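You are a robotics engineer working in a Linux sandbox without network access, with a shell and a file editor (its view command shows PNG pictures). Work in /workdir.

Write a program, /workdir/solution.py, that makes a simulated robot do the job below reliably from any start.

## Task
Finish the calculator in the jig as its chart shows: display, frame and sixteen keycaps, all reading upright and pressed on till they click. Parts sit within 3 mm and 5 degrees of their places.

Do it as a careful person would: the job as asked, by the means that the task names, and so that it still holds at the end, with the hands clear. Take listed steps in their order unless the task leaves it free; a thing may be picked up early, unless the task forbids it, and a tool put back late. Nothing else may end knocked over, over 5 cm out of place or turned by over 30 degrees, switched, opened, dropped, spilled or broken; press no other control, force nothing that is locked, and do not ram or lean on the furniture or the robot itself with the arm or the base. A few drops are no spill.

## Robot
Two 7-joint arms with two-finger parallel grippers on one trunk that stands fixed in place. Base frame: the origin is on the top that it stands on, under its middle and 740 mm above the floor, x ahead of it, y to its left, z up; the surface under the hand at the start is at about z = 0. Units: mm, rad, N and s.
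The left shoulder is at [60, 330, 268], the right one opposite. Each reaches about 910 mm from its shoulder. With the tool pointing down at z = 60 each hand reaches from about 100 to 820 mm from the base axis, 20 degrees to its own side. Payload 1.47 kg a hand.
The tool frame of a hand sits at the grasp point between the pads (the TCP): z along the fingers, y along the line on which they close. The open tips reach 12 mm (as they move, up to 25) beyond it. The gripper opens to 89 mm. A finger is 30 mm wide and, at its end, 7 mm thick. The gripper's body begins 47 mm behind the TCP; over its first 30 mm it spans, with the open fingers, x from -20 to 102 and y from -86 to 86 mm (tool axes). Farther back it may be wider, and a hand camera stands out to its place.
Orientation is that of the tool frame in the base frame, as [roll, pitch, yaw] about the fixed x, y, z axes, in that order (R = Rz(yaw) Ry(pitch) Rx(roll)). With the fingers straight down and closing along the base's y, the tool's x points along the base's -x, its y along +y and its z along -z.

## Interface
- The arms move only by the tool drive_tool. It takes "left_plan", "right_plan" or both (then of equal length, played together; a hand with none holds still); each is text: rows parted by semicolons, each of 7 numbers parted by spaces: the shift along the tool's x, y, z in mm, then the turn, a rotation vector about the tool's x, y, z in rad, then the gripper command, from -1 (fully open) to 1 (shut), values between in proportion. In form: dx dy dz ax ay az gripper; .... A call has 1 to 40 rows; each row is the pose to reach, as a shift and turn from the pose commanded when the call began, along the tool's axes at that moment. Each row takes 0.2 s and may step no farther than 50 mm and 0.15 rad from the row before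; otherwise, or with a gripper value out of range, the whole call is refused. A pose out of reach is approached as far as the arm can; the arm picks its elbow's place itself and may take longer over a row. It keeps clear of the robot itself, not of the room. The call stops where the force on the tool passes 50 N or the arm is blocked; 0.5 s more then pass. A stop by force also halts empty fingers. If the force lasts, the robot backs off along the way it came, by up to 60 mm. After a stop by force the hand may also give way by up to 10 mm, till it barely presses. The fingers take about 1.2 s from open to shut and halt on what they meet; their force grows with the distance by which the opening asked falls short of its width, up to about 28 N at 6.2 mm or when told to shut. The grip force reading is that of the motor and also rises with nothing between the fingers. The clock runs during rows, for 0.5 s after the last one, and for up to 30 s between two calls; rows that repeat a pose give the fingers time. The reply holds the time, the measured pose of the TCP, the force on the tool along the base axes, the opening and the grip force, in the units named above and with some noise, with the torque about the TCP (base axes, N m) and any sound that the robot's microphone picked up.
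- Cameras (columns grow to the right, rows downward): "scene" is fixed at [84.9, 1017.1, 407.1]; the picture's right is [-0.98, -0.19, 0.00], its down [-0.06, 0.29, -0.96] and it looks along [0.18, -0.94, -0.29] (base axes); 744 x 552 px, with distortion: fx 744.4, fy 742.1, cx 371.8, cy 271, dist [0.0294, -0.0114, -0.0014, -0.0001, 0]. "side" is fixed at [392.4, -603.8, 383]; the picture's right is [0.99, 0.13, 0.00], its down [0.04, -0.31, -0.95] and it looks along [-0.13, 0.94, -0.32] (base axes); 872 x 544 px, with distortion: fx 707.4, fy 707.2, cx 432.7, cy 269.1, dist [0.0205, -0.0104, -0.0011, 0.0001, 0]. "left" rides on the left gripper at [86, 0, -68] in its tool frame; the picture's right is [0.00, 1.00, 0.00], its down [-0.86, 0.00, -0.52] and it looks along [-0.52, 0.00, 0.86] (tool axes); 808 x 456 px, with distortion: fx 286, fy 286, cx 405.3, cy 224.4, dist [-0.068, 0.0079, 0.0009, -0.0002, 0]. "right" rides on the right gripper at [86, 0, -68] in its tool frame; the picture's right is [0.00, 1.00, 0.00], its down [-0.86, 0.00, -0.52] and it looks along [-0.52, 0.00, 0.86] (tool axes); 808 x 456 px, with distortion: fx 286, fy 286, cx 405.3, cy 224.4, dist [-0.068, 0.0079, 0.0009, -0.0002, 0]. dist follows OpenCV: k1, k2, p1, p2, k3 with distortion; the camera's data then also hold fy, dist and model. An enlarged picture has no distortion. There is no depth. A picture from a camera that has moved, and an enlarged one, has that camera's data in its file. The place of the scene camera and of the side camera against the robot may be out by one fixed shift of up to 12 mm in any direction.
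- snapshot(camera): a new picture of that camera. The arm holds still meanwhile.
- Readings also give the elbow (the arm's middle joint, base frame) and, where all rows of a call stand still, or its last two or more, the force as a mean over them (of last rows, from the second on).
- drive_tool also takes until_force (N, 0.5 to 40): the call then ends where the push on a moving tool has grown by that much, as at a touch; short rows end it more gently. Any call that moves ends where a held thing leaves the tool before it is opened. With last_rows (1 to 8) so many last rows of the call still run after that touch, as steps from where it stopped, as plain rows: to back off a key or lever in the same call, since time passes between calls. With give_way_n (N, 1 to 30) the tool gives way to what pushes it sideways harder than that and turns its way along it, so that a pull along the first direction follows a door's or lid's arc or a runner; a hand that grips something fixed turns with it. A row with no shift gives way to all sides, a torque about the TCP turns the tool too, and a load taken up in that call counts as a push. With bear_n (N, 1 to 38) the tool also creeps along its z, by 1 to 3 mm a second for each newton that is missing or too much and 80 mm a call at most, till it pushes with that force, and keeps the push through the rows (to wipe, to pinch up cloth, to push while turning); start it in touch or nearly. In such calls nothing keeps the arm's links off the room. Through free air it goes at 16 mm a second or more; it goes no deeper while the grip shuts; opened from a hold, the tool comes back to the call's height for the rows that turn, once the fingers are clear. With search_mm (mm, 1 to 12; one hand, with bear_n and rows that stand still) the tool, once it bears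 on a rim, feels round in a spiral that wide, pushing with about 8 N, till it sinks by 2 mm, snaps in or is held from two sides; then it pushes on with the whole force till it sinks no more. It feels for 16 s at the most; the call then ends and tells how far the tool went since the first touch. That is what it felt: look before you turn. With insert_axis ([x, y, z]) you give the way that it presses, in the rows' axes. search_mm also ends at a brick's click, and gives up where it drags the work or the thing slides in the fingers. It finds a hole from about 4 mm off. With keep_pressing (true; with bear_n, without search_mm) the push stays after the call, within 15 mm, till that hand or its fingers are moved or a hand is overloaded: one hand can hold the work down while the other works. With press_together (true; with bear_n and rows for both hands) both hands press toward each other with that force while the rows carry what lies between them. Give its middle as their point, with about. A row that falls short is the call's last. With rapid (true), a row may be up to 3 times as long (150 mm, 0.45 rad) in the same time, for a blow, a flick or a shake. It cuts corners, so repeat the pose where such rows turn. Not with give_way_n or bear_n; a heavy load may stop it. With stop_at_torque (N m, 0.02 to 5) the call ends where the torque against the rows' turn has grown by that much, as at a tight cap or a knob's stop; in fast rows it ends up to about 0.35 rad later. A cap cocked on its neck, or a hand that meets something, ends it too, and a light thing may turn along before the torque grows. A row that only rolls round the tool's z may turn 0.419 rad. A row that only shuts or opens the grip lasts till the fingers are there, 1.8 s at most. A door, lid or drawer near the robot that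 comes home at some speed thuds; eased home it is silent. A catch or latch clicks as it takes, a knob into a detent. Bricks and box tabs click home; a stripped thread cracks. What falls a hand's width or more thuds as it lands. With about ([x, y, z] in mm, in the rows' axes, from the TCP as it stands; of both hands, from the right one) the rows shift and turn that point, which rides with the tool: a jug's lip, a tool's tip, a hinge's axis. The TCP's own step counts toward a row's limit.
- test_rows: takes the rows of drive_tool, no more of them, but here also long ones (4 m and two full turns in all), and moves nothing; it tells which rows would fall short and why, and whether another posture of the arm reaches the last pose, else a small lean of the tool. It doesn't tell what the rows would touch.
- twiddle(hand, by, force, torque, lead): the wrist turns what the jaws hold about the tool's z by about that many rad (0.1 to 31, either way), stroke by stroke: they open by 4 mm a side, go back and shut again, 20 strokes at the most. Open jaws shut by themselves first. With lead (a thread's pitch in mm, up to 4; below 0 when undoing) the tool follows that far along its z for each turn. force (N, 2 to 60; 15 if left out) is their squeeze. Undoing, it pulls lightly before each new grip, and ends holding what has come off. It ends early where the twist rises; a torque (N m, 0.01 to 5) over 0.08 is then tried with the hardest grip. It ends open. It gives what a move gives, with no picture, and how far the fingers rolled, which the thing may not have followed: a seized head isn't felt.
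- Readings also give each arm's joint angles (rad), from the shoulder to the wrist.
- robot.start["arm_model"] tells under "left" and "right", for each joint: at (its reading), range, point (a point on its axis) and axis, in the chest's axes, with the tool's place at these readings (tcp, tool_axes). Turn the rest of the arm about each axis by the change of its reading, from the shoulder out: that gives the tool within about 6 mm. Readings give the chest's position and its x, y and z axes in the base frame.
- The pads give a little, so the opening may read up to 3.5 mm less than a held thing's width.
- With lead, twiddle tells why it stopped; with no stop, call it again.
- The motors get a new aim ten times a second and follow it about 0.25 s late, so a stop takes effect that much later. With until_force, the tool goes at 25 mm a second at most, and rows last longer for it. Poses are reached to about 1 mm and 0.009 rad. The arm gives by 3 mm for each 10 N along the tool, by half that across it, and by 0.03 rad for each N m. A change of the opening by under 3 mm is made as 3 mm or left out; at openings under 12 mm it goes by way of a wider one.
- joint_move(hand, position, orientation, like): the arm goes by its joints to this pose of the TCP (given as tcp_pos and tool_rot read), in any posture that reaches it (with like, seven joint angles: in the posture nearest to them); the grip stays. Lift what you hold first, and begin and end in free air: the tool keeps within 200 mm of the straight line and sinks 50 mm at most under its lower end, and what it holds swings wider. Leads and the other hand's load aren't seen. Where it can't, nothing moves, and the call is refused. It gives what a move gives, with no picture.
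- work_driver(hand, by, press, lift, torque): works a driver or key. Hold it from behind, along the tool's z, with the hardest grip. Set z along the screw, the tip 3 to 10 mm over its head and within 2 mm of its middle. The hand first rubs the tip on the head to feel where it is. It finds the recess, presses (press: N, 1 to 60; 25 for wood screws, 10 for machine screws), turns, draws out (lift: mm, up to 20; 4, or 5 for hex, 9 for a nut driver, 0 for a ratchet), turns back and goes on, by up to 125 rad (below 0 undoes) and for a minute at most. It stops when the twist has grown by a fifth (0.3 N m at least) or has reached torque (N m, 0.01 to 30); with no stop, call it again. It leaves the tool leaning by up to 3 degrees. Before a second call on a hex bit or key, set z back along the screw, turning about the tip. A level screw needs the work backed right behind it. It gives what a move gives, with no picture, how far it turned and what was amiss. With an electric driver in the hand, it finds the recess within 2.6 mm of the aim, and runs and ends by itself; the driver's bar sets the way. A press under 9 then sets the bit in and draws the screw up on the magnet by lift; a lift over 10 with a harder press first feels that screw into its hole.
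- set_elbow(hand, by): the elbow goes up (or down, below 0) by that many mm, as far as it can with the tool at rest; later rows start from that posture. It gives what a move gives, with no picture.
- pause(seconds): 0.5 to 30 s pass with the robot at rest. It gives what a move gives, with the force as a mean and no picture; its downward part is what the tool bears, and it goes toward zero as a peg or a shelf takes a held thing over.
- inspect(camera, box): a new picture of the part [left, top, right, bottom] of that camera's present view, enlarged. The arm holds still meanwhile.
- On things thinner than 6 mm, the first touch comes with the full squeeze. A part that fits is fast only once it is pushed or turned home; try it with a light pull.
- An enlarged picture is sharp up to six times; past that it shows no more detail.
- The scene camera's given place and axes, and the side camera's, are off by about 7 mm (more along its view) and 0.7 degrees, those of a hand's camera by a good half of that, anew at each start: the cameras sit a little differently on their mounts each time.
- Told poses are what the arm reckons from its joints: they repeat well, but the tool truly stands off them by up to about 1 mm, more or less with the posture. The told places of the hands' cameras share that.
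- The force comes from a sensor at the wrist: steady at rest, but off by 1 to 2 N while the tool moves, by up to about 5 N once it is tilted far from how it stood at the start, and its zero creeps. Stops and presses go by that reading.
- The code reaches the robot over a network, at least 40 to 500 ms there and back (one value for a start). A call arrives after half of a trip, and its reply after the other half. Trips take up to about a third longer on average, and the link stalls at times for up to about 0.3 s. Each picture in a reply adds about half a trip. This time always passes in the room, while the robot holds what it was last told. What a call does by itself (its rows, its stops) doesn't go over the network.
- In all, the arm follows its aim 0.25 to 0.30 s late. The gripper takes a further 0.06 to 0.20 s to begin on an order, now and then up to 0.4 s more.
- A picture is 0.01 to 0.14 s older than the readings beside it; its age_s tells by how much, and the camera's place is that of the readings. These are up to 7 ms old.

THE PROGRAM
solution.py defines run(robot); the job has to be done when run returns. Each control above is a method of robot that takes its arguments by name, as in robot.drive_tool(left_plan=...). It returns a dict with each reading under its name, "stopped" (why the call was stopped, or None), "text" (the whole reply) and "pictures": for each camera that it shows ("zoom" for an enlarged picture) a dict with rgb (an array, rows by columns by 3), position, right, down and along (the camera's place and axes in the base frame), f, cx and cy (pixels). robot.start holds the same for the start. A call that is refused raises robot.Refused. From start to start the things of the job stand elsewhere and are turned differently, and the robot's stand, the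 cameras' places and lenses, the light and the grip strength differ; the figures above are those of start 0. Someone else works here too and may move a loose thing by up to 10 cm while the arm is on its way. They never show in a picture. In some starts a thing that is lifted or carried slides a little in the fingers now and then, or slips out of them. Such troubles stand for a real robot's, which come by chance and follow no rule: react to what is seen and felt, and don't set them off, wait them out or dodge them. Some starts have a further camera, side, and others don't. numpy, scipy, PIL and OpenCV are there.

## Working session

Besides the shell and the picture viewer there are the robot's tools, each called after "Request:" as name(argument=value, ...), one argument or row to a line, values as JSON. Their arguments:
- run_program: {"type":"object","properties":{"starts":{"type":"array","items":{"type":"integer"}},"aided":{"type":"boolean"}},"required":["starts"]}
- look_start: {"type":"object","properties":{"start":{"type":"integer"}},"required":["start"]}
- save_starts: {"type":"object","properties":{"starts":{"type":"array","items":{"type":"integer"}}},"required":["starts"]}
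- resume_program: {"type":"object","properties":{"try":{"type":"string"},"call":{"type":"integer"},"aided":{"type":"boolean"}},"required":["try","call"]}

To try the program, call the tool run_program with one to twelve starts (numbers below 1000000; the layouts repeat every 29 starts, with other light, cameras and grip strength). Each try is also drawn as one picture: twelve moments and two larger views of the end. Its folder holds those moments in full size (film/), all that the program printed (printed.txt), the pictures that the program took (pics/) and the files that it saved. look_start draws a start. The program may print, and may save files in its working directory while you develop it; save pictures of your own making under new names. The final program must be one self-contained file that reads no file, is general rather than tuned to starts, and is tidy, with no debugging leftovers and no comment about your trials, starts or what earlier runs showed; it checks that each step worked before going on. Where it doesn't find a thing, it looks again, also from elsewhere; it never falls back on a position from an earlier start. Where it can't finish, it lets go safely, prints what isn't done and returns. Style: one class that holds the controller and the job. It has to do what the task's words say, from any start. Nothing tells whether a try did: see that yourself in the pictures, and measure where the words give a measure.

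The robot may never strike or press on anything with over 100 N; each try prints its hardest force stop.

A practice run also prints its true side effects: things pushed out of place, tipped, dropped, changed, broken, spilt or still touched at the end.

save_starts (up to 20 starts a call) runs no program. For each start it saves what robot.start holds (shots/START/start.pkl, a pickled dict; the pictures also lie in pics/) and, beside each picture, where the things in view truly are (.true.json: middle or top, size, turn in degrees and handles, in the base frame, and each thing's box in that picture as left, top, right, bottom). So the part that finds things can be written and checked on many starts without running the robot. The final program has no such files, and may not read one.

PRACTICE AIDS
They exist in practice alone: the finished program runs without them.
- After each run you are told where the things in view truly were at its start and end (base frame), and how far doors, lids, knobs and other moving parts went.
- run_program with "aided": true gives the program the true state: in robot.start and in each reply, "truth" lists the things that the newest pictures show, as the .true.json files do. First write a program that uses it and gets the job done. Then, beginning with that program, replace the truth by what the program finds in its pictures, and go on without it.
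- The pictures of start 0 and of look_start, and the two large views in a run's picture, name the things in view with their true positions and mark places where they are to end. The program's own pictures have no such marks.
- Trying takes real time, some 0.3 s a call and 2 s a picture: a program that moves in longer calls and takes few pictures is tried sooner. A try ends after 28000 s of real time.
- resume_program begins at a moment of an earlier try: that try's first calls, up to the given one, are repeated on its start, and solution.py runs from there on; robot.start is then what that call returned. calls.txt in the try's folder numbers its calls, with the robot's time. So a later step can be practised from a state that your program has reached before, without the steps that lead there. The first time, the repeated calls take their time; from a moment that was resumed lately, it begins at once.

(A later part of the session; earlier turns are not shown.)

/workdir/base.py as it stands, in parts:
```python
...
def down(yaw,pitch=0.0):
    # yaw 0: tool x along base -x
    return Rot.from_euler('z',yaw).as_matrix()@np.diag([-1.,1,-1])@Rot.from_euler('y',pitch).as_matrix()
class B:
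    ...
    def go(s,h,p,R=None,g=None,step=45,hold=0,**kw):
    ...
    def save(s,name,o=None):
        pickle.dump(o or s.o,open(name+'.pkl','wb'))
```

View /workdir/pics/m1.png

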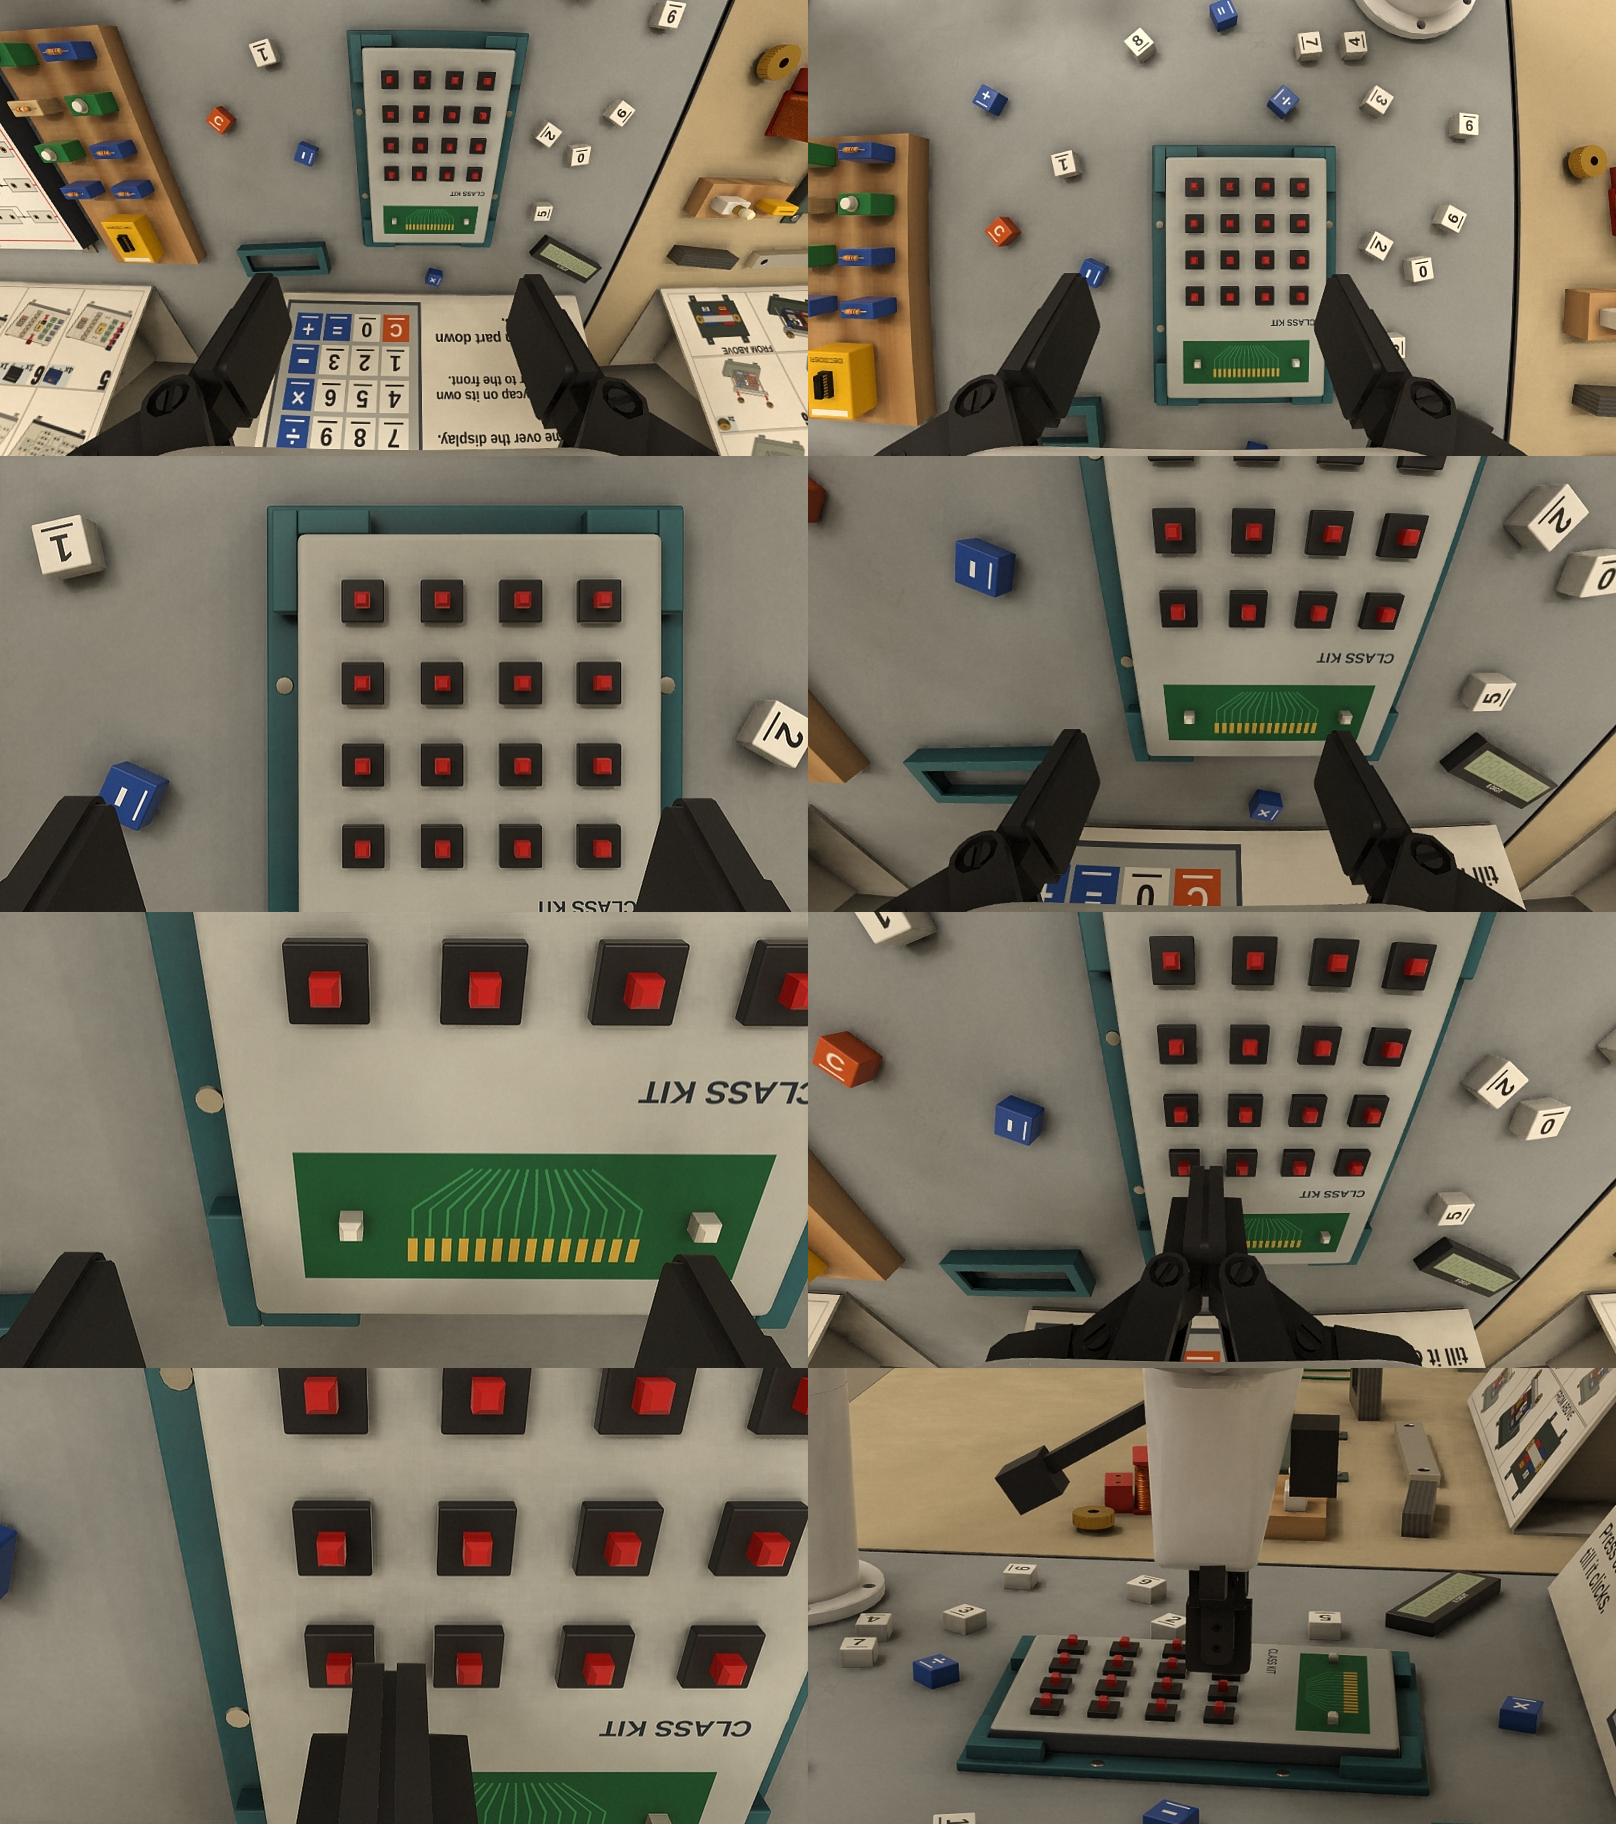

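View /workdir/runs/004_start0/film.png

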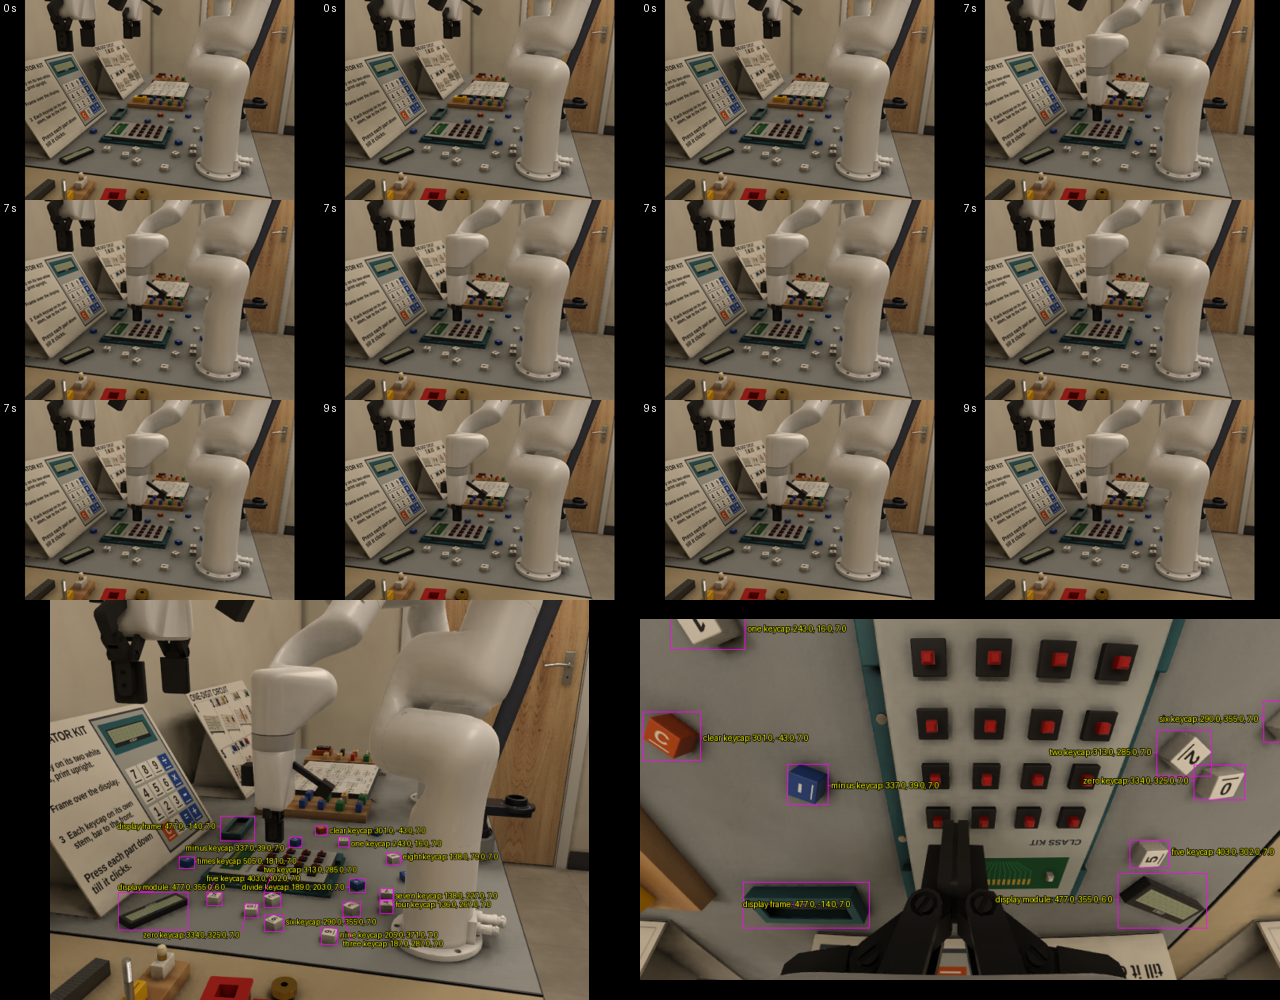

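```bash
cd /workdir && cat > probe2.py <<'E'
CAM=np.array([86.,0,-68]); AL=np.array([-0.518,0,0.8554])
def view(b,h,tgt,dist,yaw,pitch):
    R=down(yaw,pitch); c=np.array(tgt,float)-dist*(R@AL)
    return b.go(h,c-R@CAM,R,hold=1)
def run(robot):
    b=B(robot)
    b.go('left',[200,650,330],down(0.6))
    k=0
    for yaw,pitch,dist in [(0,0.54,230),(0,0.0,240),(0.8,0.3,230),(1.6,0.54,230),(1.6,0.1,240),(2.4,0.3,230),(3.14,0.4,230),(3.14,0.0,260),(2.4,0.54,300),(1.2,0.54,200),(0,0.3,200),(-0.8,0.3,230)]:
        view(b,'right',[335,152,20],dist,yaw,pitch)
        o=robot.inspect(camera='right',box=[165,89,645,359]); 
        o=robot.snapshot(camera='right')
    for t in [(477,-14,10),(477,355,10),(301,-43,10),(334,325,10),(430,152,20),(300,152,20)]:
        b.go('right',b.cmd['right'][0]*[1,1,0]+[0,0,150])
        view(b,'right',t,175,0,0.3)
        robot.inspect(camera='right',box=[275,151,535,297])
    b.go('right',[350,100,150],down(0))
    robot.inspect(camera='side',box=[360,280,600,430])
    robot.inspect(camera='side',box=[470,320,600,400])
    robot.inspect(camera='side',box=[0,280,240,460])
E
cat base.py probe2.py > solution.py
```

```text
(no output)
```

Request:
run_program(
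  starts=[0],
)

```text
start 0: the program ran to its end; ended at 48 s after 59 calls; force stops 1, the hardest at 50 N; side effects: none; picture: runs/005_start0/film.png
truly, at the start (base frame, mm): display module middle [477.0, 355.0, 6.0], turned 62.0 degrees; display frame middle [477.0, -14.0, 7.0], turned -87.0 degrees; seven keycap middle [138.0, 227.0, 7.0], turned 8.0 degrees; eight keycap middle [138.0, 79.0, 7.0], turned 131.0 degrees; nine keycap middle [205.0, 371.0, 7.0], turned -93.0 degrees; divide keycap middle [189.0, 203.0, 7.0], turned -43.0 degrees; four keycap middle [136.0, 267.0, 7.0], turned -174.0 degrees; five keycap middle [403.0, 302.0, 7.0], turned -178.0 degrees; six keycap middle [290.0, 355.0, 7.0], turned 154.0 degrees; times keycap middle [505.0, 181.0, 7.0], turned 163.0 degrees; one keycap middle [243.0, 16.0, 7.0], turned -77.0 degrees; two keycap middle [313.0, 285.0, 7.0], turned -30.0 degrees; three keycap middle [187.0, 287.0, 7.0], turned -32.0 degrees; minus keycap middle [337.0, 39.0, 7.0], turned 155.0 degrees; clear keycap middle [301.0, -43.0, 7.0], turned 42.0 degrees; zero keycap middle [334.0, 325.0, 7.0], turned -80.0 degrees
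truly, at the end (base frame, mm): display module middle [477.0, 355.0, 6.0], turned 62.0 degrees; display frame middle [477.0, -14.0, 7.0], turned -87.0 degrees; seven keycap middle [138.0, 227.0, 7.0], turned 8.0 degrees; eight keycap middle [138.0, 79.0, 7.0], turned 131.0 degrees; nine keycap middle [205.0, 371.0, 7.0], turned -93.0 degrees; divide keycap middle [189.0, 203.0, 7.0], turned -43.0 degrees; four keycap middle [136.0, 267.0, 7.0], turned -174.0 degrees; five keycap middle [403.0, 302.0, 7.0], turned -178.0 degrees; six keycap middle [290.0, 355.0, 7.0], turned 154.0 degrees; times keycap middle [505.0, 181.0, 7.0], turned 163.0 degrees; one keycap middle [243.0, 16.0, 7.0], turned -77.0 degrees; two keycap middle [313.0, 285.0, 7.0], turned -30.0 degrees; three keycap middle [187.0, 287.0, 7.0], turned -32.0 degrees; minus keycap middle [337.0, 39.0, 7.0], turned 155.0 degrees; clear keycap middle [301.0, -43.0, 7.0], turned 42.0 degrees; zero keycap middle [334.0, 325.0, 7.0], turned -80.0 degrees
stop None [] t 16.5 real 0.4
go right [307.4 177.3 217.5] -> [338.5, 175.3, 202.0] [-3.124, -0.461, -2.099] F [0.2, -0.2, 0.2] w 88.9 0.0 stop None [] t 18.9 real 0.7
go right [348.7 187.3 117.5] -> [362.4, 143.2, 100.5] [3.066, -0.498, 3.03] F [-1.6, -0.5, 0.0] w 88.9 0.0 stop None [] t 21.7 real 0.7
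go right [348.6 152.  123.7] -> [326.5, 135.5, 104.8] [3.069, -0.347, 1.812] F [-0.3, 0.0, 0.1] w 88.9 0.0 stop None [] t 24.5 real 0.8
go right [339.4 147.4 152.8] -> [319.4, 141.8, 133.8] [3.133, -0.381, 0.995] F [0.4, -0.1, 0.4] w 88.9 0.0 stop None [] t 26.7 real 0.7
go right [339.4 147.4 150. ] -> [319.6, 142.0, 131.4] [3.133, -0.381, 0.995] F [0.0, -0.4, 0.7] w 88.9 0.1 stop None [] t 27.7 real 0.3
go right [496.7 -14.   89.4] -> [199.0, -42.9, 53.1] [3.072, -0.346, 1.814] F [0.0, -0.2, 0.2] w 88.9 0.0 stop None [] t 29.7 real 0.7
go right [496.7 -14.  150. ] -> [196.0, -46.0, 113.0] [3.07, -0.348, 1.814] F [-0.6, -0.4, 0.3] w 88.9 0.0 stop None [] t 30.8 real 0.4
go right [496.7 355.   89.4] -> [546.7, 39.1, 80.4] [3.074, -0.349, 1.825] F [-3.4, -2.5, 2.3] w 89.2 0.1 stop stopped in row 10 (right hand): the force on the tool passed its limit at 50 N (the readings are from after the stop); the commanded pose is now the measured one [] t 33.4 real 0.9
go right [546.7  39.1 150. ] -> [546.4, 38.6, 149.1] [3.079, -0.349, 1.824] F [-1.0, -0.4, 0.8] w 88.9 0.1 stop None [] t 34.5 real 0.4
go right [320.7 -43.   89.4] -> [320.7, -43.7, 89.2] [-3.141, -0.304, -3.141] F [-0.9, -0.2, 0.2] w 88.9 0.0 stop None [] t 37.3 real 0.8
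go right [320.7 -43.  150. ] -> [320.2, -43.6, 150.5] [3.14, -0.302, -3.141] F [-1.2, -0.1, -0.1] w 88.9 0.1 stop None [] t 38.4 real 0.4
go right [353.7 325.   89.4] -> [348.6, 290.1, 95.6] [3.14, -0.305, -3.14] F [-0.7, -0.8, 0.1] w 88.9 0.0 stop None [] t 41.0 real 0.9
go right [353.7 325.  150. ] -> [347.8, 288.7, 116.0] [3.136, -0.302, -3.138] F [-1.4, -0.2, 0.1] w 88.9 0.0 stop None [] t 42.0 real 0.4
go right [449.7 152.   99.4] -> [443.6, 115.3, 64.2] [3.138, -0.306, -3.138] F [-0.8, -0.3, 0.1] w 88.9 0.0 stop None [] t 44.0 real 0.6
go right [449.7 152.  150. ] -> [443.4, 115.1, 115.3] [3.138, -0.304, -3.138] F [-1.3, 0.0, 0.1] w 88.9 0.0 stop None [] t 45.1 real 0.4
go right [319.7 152.   99.4] -> [313.7, 114.9, 64.6] [3.14, -0.304, -3.138] F [-1.3, -0.1, 0.3] w 88.9 0.0 stop None [] t 46.6 real 0.5
go right [350 100 150] -> [344.5, 63.3, 115.3] [3.135, -0.002, -3.14] F [-0.1, -0.3, -0.1] w 88.9 0.1 stop None [] t 47.9 real 0.4
```

```bash
cd /workdir && head -14 runs/005_start0/printed.txt; ls runs/005_start0/pics | grep png | tr '\n' ' '; python3 - <<'E'
import cv2,numpy as np,glob
fs=sorted(glob.glob('runs/005_start0/pics/*zoom.png'))
ims=[cv2.resize(cv2.imread(f),(606,342),interpolation=cv2.INTER_AREA) for f in fs]
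for f,i in zip(fs,ims): cv2.putText(i,f[-12:-4],(5,20),0,0.7,(0,255,255),2)
ims=ims[:15]+ims[-3:]
cv2.imwrite('pics/m1.png',np.vstack([np.hstack(ims[k:k+3]) for k in range(0,18,3)]))
E
```

```text
go left [200 650 330] -> [201.1, 649.7, 330.2] [3.141, 0.003, -2.546] F [0.1, -0.1, 0.1] w 88.9 0.0 stop None [] t 2.7 real 0.8
go right [372.8 152.  147.5] -> [372.7, 151.8, 147.9] [3.138, -0.538, -3.14] F [-1.6, -0.3, 0.2] w 88.9 0.1 stop None [] t 4.6 real 0.6
go right [296.7 152.  157.3] -> [296.2, 152.1, 157.5] [3.138, -0.002, -3.14] F [0.0, -0.2, 0.4] w 88.9 0.0 stop None [] t 6.4 real 0.5
go right [339.4 156.6 152.8] -> [339.3, 156.1, 153.0] [-3.141, -0.296, -2.341] F [-0.9, 0.2, 0.2] w 88.9 0.0 stop None [] t 8.8 real 0.6
go right [333.9 189.8 147.5] -> [335.3, 181.4, 148.3] [-3.12, -0.484, -1.747] F [-0.2, 0.1, 0.0] w 88.9 0.0 stop None [] t 11.0 real 0.7
go right [335.7 127.6 160.4] -> [324.6, 119.2, 157.8] [-3.124, -0.039, -1.737] F [-0.3, 0.3, 0.0] w 88.9 0.2 stop None [] t 12.8 real 0.5
go right [330.3 156.3 152.8] -> [324.6, 131.8, 154.3] [-3.088, -0.142, -1.386] F [0.2, 0.1, 0.0] w 88.9 0.2 stop None [] t 14.3 real 0.5
go right [315.4 152.  151.5] -> [324.7, 131.7, 154.3] [-3.086, -0.141, -1.388] F [0.1, 0.1, 0.0] w 88.9 0.1 stop None [] t 15.3 real 0.3
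go right [383.7 151.9 174.4] -> [329.9, 100.9, 156.6] [-3.084, 0.03, -1.381] F [-0.5, -0.1, 0.1] w 88.9 0.1 stop None [] t 16.5 real 0.4
go right [307.4 177.3 217.5] -> [338.5, 175.3, 202.0] [-3.124, -0.461, -2.099] F [0.2, -0.2, 0.2] w 88.9 0.0 stop None [] t 18.9 real 0.7
go right [348.7 187.3 117.5] -> [362.4, 143.2, 100.5] [3.066, -0.498, 3.03] F [-1.6, -0.5, 0.0] w 88.9 0.0 stop None [] t 21.7 real 0.7
go right [348.6 152.  123.7] -> [326.5, 135.5, 104.8] [3.069, -0.347, 1.812] F [-0.3, 0.0, 0.1] w 88.9 0.0 stop None [] t 24.5 real 0.8
go right [339.4 147.4 152.8] -> [319.4, 141.8, 133.8] [3.133, -0.381, 0.995] F [0.4, -0.1, 0.4] w 88.9 0.0 stop None [] t 26.7 real 0.7
go right [339.4 147.4 150. ] -> [319.6, 142.0, 131.4] [3.133, -0.381, 0.995] F [0.0, -0.4, 0.7] w 88.9 0.1 stop None [] t 27.7 real 0.3
000_left.png 000_right.png 000_scene.png 000_side.png 003_zoom.png 004_right.png 007_zoom.png 008_right.png 010_zoom.png 011_right.png 013_zoom.png 014_right.png 017_zoom.png 018_right.png 020_zoom.png 021_right.png 023_zoom.png 024_right.png 026_zoom.png 027_right.png 030_zoom.png 031_right.png 033_zoom.png 034_right.png 037_zoom.png 038_right.png 040_zoom.png 041_right.png 045_zoom.png 048_zoom.png 052_zoom.png 055_zoom.png 059_zoom.png 062_zoom.png 064_zoom.png 065_zoom.png 066_zoom.png 
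```

View /workdir/pics/m1.png

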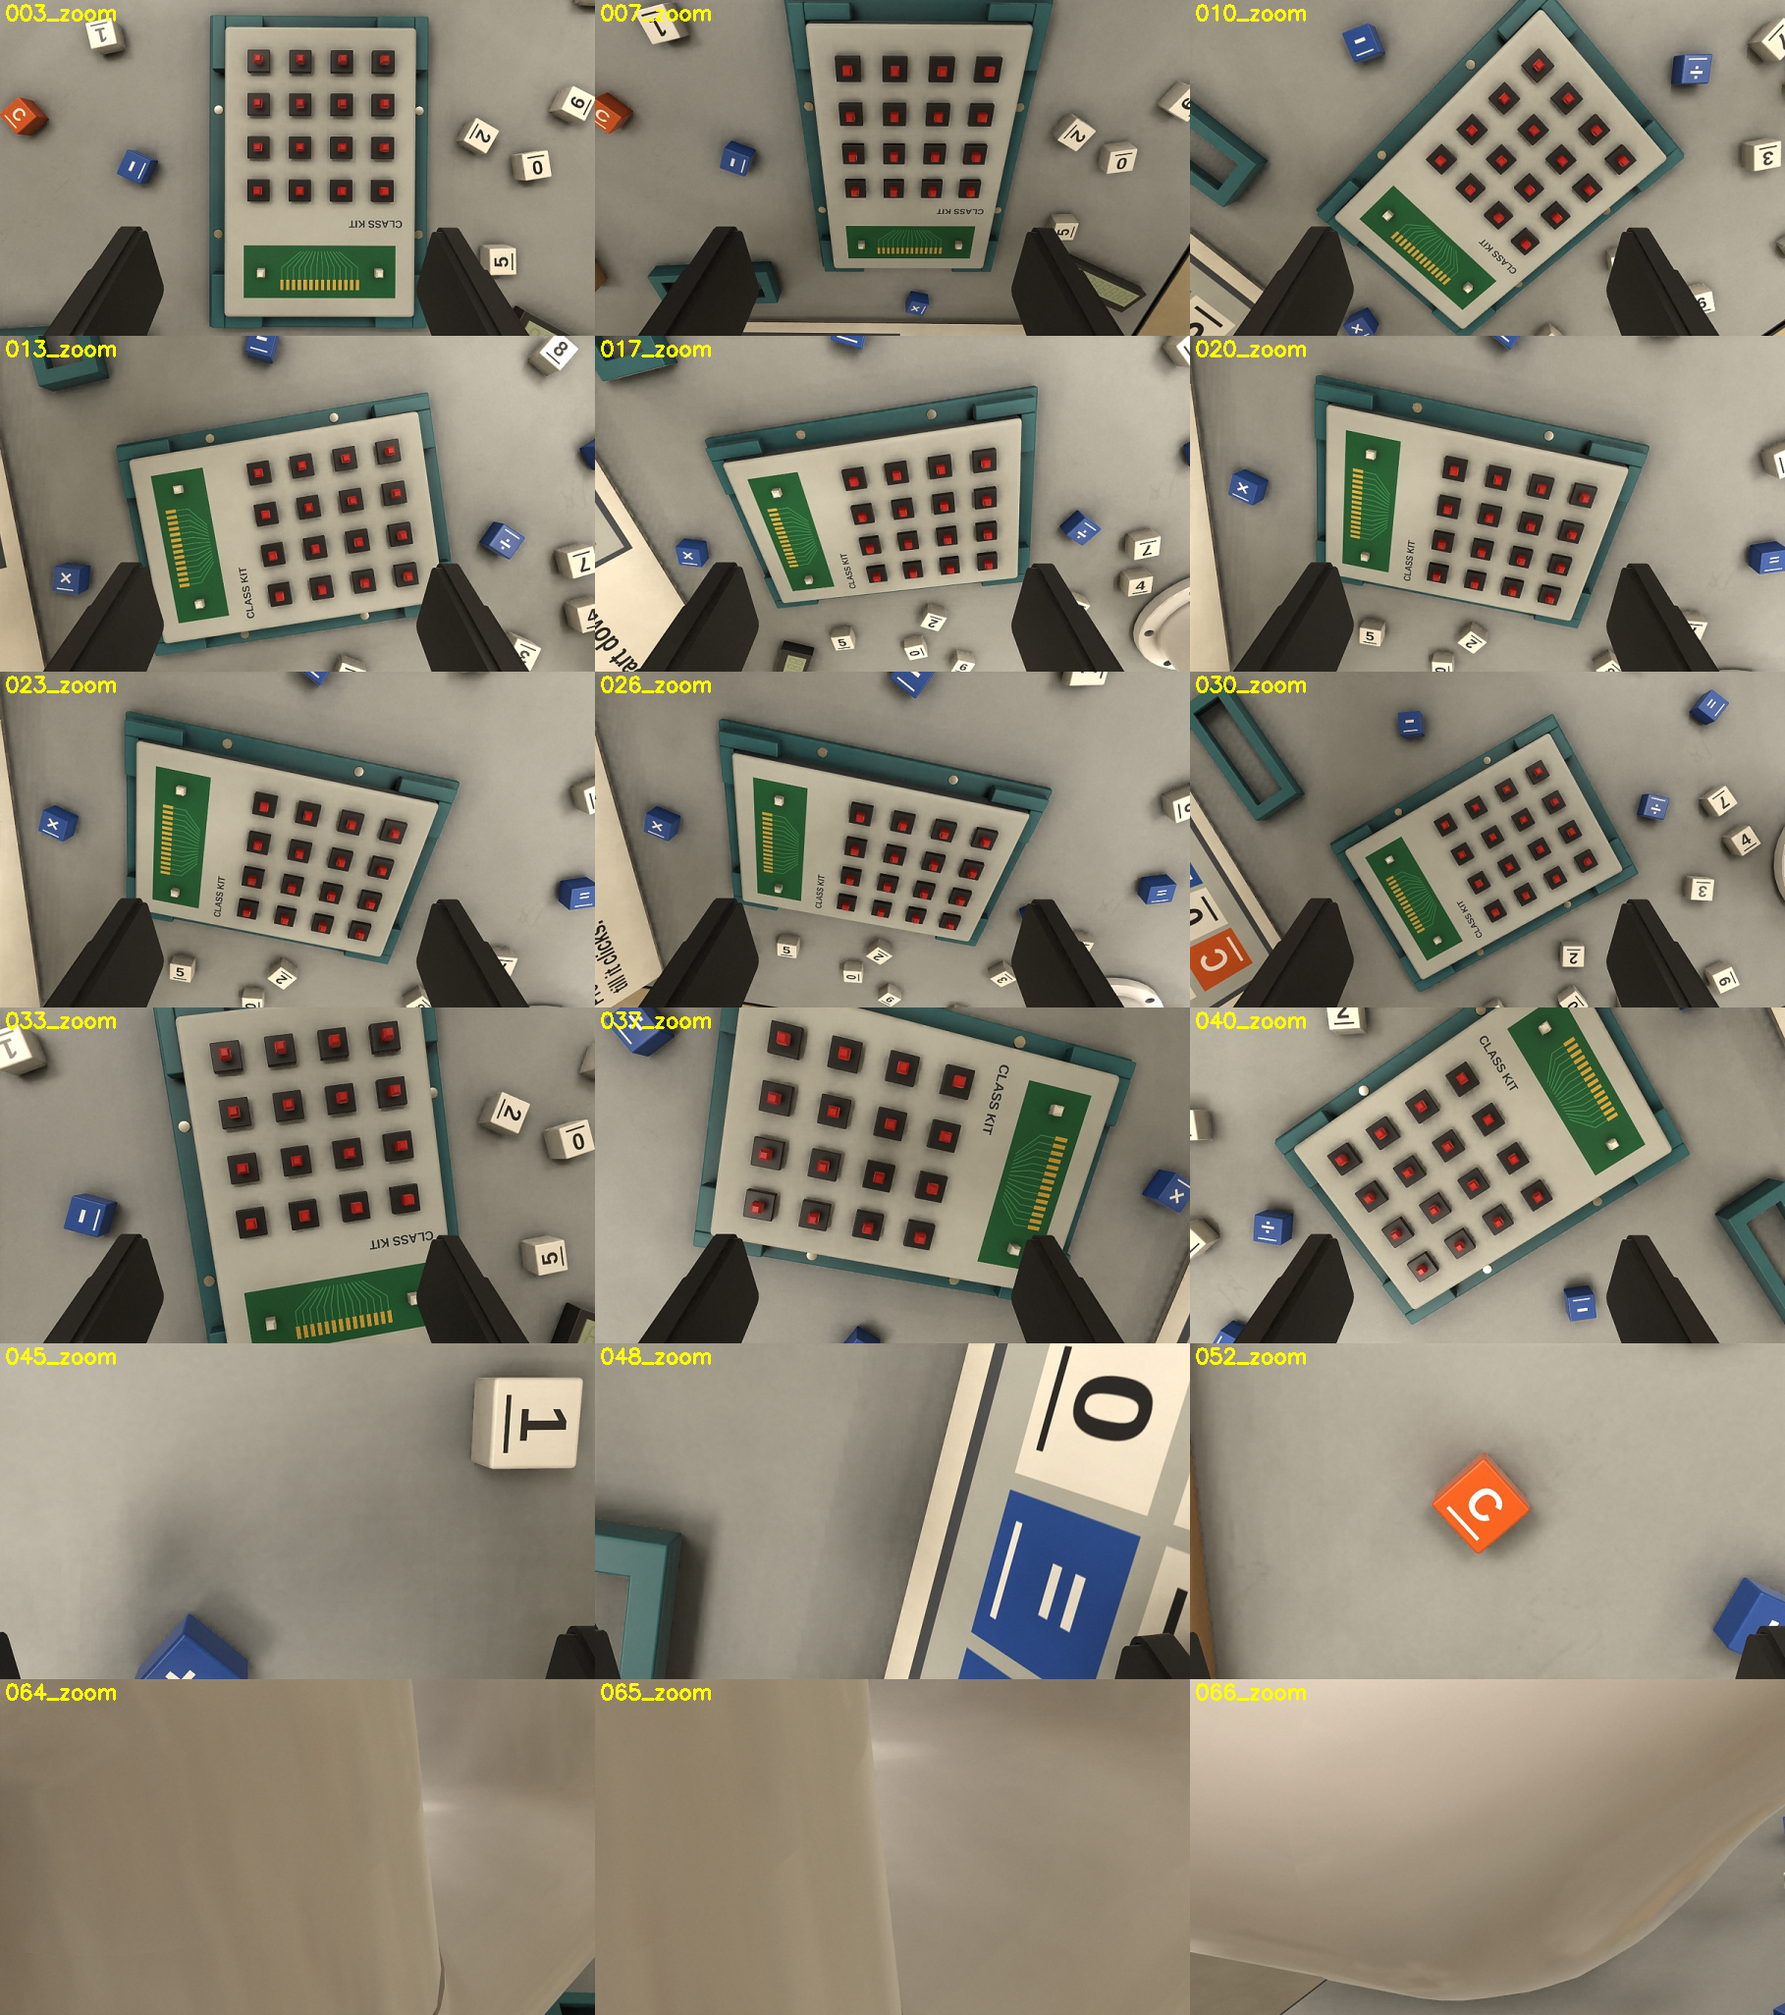

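```bash
cd /workdir && cat > vt.py <<'E'
import numpy as np, cv2, json, glob
from scipy.spatial.transform import Rotation as Rot
def load(f):
    c=json.load(open(f[:-4]+'.json')); c['rgb']=cv2.imread(f)[:,:,::-1].copy()
    for k in ('position','right','down','along','dist'):
        if k in c: c[k]=np.array(c[k],float)
    return c
def axes(c): return np.stack([c['right'],c['down'],c['along']],1)
def proj(c,P,corr=None):
    R=axes(c); p=c['position']
    if corr is not None:
        p=p+R@corr[:3]; R=R@Rot.from_rotvec(corr[3:6]).as_matrix()
    q=(np.asarray(P,float)-p)@R; x=q[...,0]/q[...,2]; y=q[...,1]/q[...,2]
    if 'dist' in c:
        k1,k2,p1,p2,k3=c['dist']; r=x*x+y*y; k=1+r*(k1+r*(k2+r*k3))
        x,y=x*k+2*p1*x*y+p2*(r+2*x*x),y*k+p1*(r+2*y*y)+2*p2*x*y
    s=1+(corr[6] if corr is not None and len(corr)>6 else 0)
    return np.stack([c['cx']+c['f']*s*x,c['cy']+c.get('fy',c['f'])*s*y],-1)
def back(c,uv,z,corr=None):
    uv=np.asarray(uv,float).reshape(-1,2)
    R=axes(c); p=c['position']
    if corr is not None:
        p=p+R@corr[:3]; R=R@Rot.from_rotvec(corr[3:6]).as_matrix()
    K=np.array([[c['f'],0,c['cx']],[0,c.get('fy',c['f']),c['cy']],[0,0,1]])
    n=cv2.undistortPoints(uv[:,None],K,c.get('dist',np.zeros(5)))[:,0]
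    d=np.c_[n,np.ones(len(n))]@R.T
    return p+d*((z-p[2])/d[:,2:])
def ortho(c,cx,cy,yaw,w,h,z,s,corr=None):
    # picture with local +x up, +y left
    v,u=np.mgrid[0:int(h*s),0:int(w*s)]
    a=h/2-(v+.5)/s; b=w/2-(u+.5)/s
    P=np.stack([cx+a*np.cos(yaw)-b*np.sin(yaw),cy+a*np.sin(yaw)+b*np.cos(yaw),z+0*a],-1)
    m=proj(c,P,corr).astype(np.float32)
    return cv2.remap(c['rgb'],m[...,0],m[...,1],cv2.INTER_CUBIC)
E
cat > ba1.py <<'E'
from vt import *
from scipy.optimize import least_squares
fs=sorted(glob.glob('runs/005_start0/pics/*zoom.png'))[:12]
cs=[load(f) for f in fs]
def reds(c):
    im=c['rgb'].astype(np.float32); r,g,b=im[...,0],im[...,1],im[...,2]
    m=((r-np.maximum(g,b))/(r+20)>0.35)&(g<1.6*b+10)
    n,l,st,ce=cv2.connectedComponentsWithStats(m.astype(np.uint8))
    return np.array([ce[i] for i in range(1,n) if 25<st[i,4]<600])
obs=[]
for c in cs:
    uv=reds(c); P=back(c,uv,24)
    if len(obs)==0: print(P.round(1))
    obs.append((uv,P))
P0=obs[0][1]; P0=P0[(abs(P0[:,1]-152)<60)]
cen=P0[:,:2].mean(0); print(cen,len(P0))
G=np.array([[i-1.5,j-1.5] for i in range(4) for j in range(4)])
def model(x):
    a=x[2];R=np.array([[np.cos(a),-np.sin(a)],[np.sin(a),np.cos(a)]])
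    return np.c_[(G*x[4:6])@R.T+x[:2],np.full(16,x[3])]
x0=np.r_[cen,0,24,29,28,np.zeros(7)]
M=model(x0); pairs=[]
for uv,P in obs:
    d=np.linalg.norm(P[:,None,:2]-M[None,:,:2],axis=2); k=d.min(1)<13
    pairs.append((uv[k],d.argmin(1)[k]))
def res(x): 
    M=model(x)
    return np.concatenate([(proj(c,M[i],x[6:])-uv).ravel() for c,(uv,i) in zip(cs,pairs)])
r=least_squares(res,x0,loss='soft_l1',f_scale=0.5); print(r.x.round(4),np.std(r.fun))
M=model(r.x)
for c,(uv,i) in zip(cs,pairs):
    e=proj(c,M[i],r.x[6:])-uv; print(len(i),e.mean(0).round(2),e.std(0).round(2),c['f'],c['cx'],c['cy'])
np.save('ba1.npy',r.x)
x=r.x
ims=[ortho(cs[k],x[0]+30,x[1],x[2],160,240,z,4,x[6:]) for k,z in [(0,16),(8,16),(11,16)]]
cv2.imwrite('pics/m1.png',np.hstack(ims)[:,:,::-1])
E
python3 ba1.py
```

```text
[[258.7 124.6  24. ]
 [258.6 153.4  24. ]
 [259.  182.1  24. ]
 [259.  210.5  24. ]
 [290.6 -33.3  24. ]
 [288.3 124.5  24. ]
 [288.2 153.4  24. ]
 [288.7 181.9  24. ]
 [288.7 210.4  24. ]
 [317.9 124.6  24. ]
 [318.1 153.2  24. ]
 [318.2 181.8  24. ]
 [318.5 210.4  24. ]
 [347.7 124.5  24. ]
 [347.7 153.2  24. ]
 [347.9 181.8  24. ]
 [348.1 210.3  24. ]]
[303.33353898 167.53020901] 16
[ 3.070418e+02  1.702639e+02 -1.100000e-03  2.726920e+01  2.931390e+01
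  2.828750e+01  1.985100e+00  2.449700e+00  1.015300e+00 -3.900000e-03
  4.100000e-03 -1.800000e-03 -8.200000e-03] 0.25594042746680007
16 [0.12 0.21] [0.18 0.23] 450.6 404.2 229.0
16 [-0.34 -0.22] [0.19 0.19] 450.6 404.2 229.0
16 [ 0.14 -0.22] [0.12 0.19] 450.6 404.2 229.0
16 [-0.06 -0.12] [0.16 0.13] 450.6 404.2 229.0
16 [-0.23  0.17] [0.12 0.1 ] 450.6 404.2 229.0
16 [0.17 0.05] [0.08 0.12] 450.6 404.2 229.0
16 [0.21 0.05] [0.11 0.09] 450.6 404.2 229.0
16 [0.03 0.24] [0.2  0.19] 450.6 404.2 229.0
16 [-0.11 -0.02] [0.06 0.07] 450.6 404.2 229.0
16 [0.11 0.14] [0.23 0.2 ] 450.6 404.2 229.0
16 [-0.15  0.18] [0.19 0.15] 450.6 404.2 229.0
16 [ 0.07 -0.6 ] [0.12 0.14] 450.6 404.2 229.0
```

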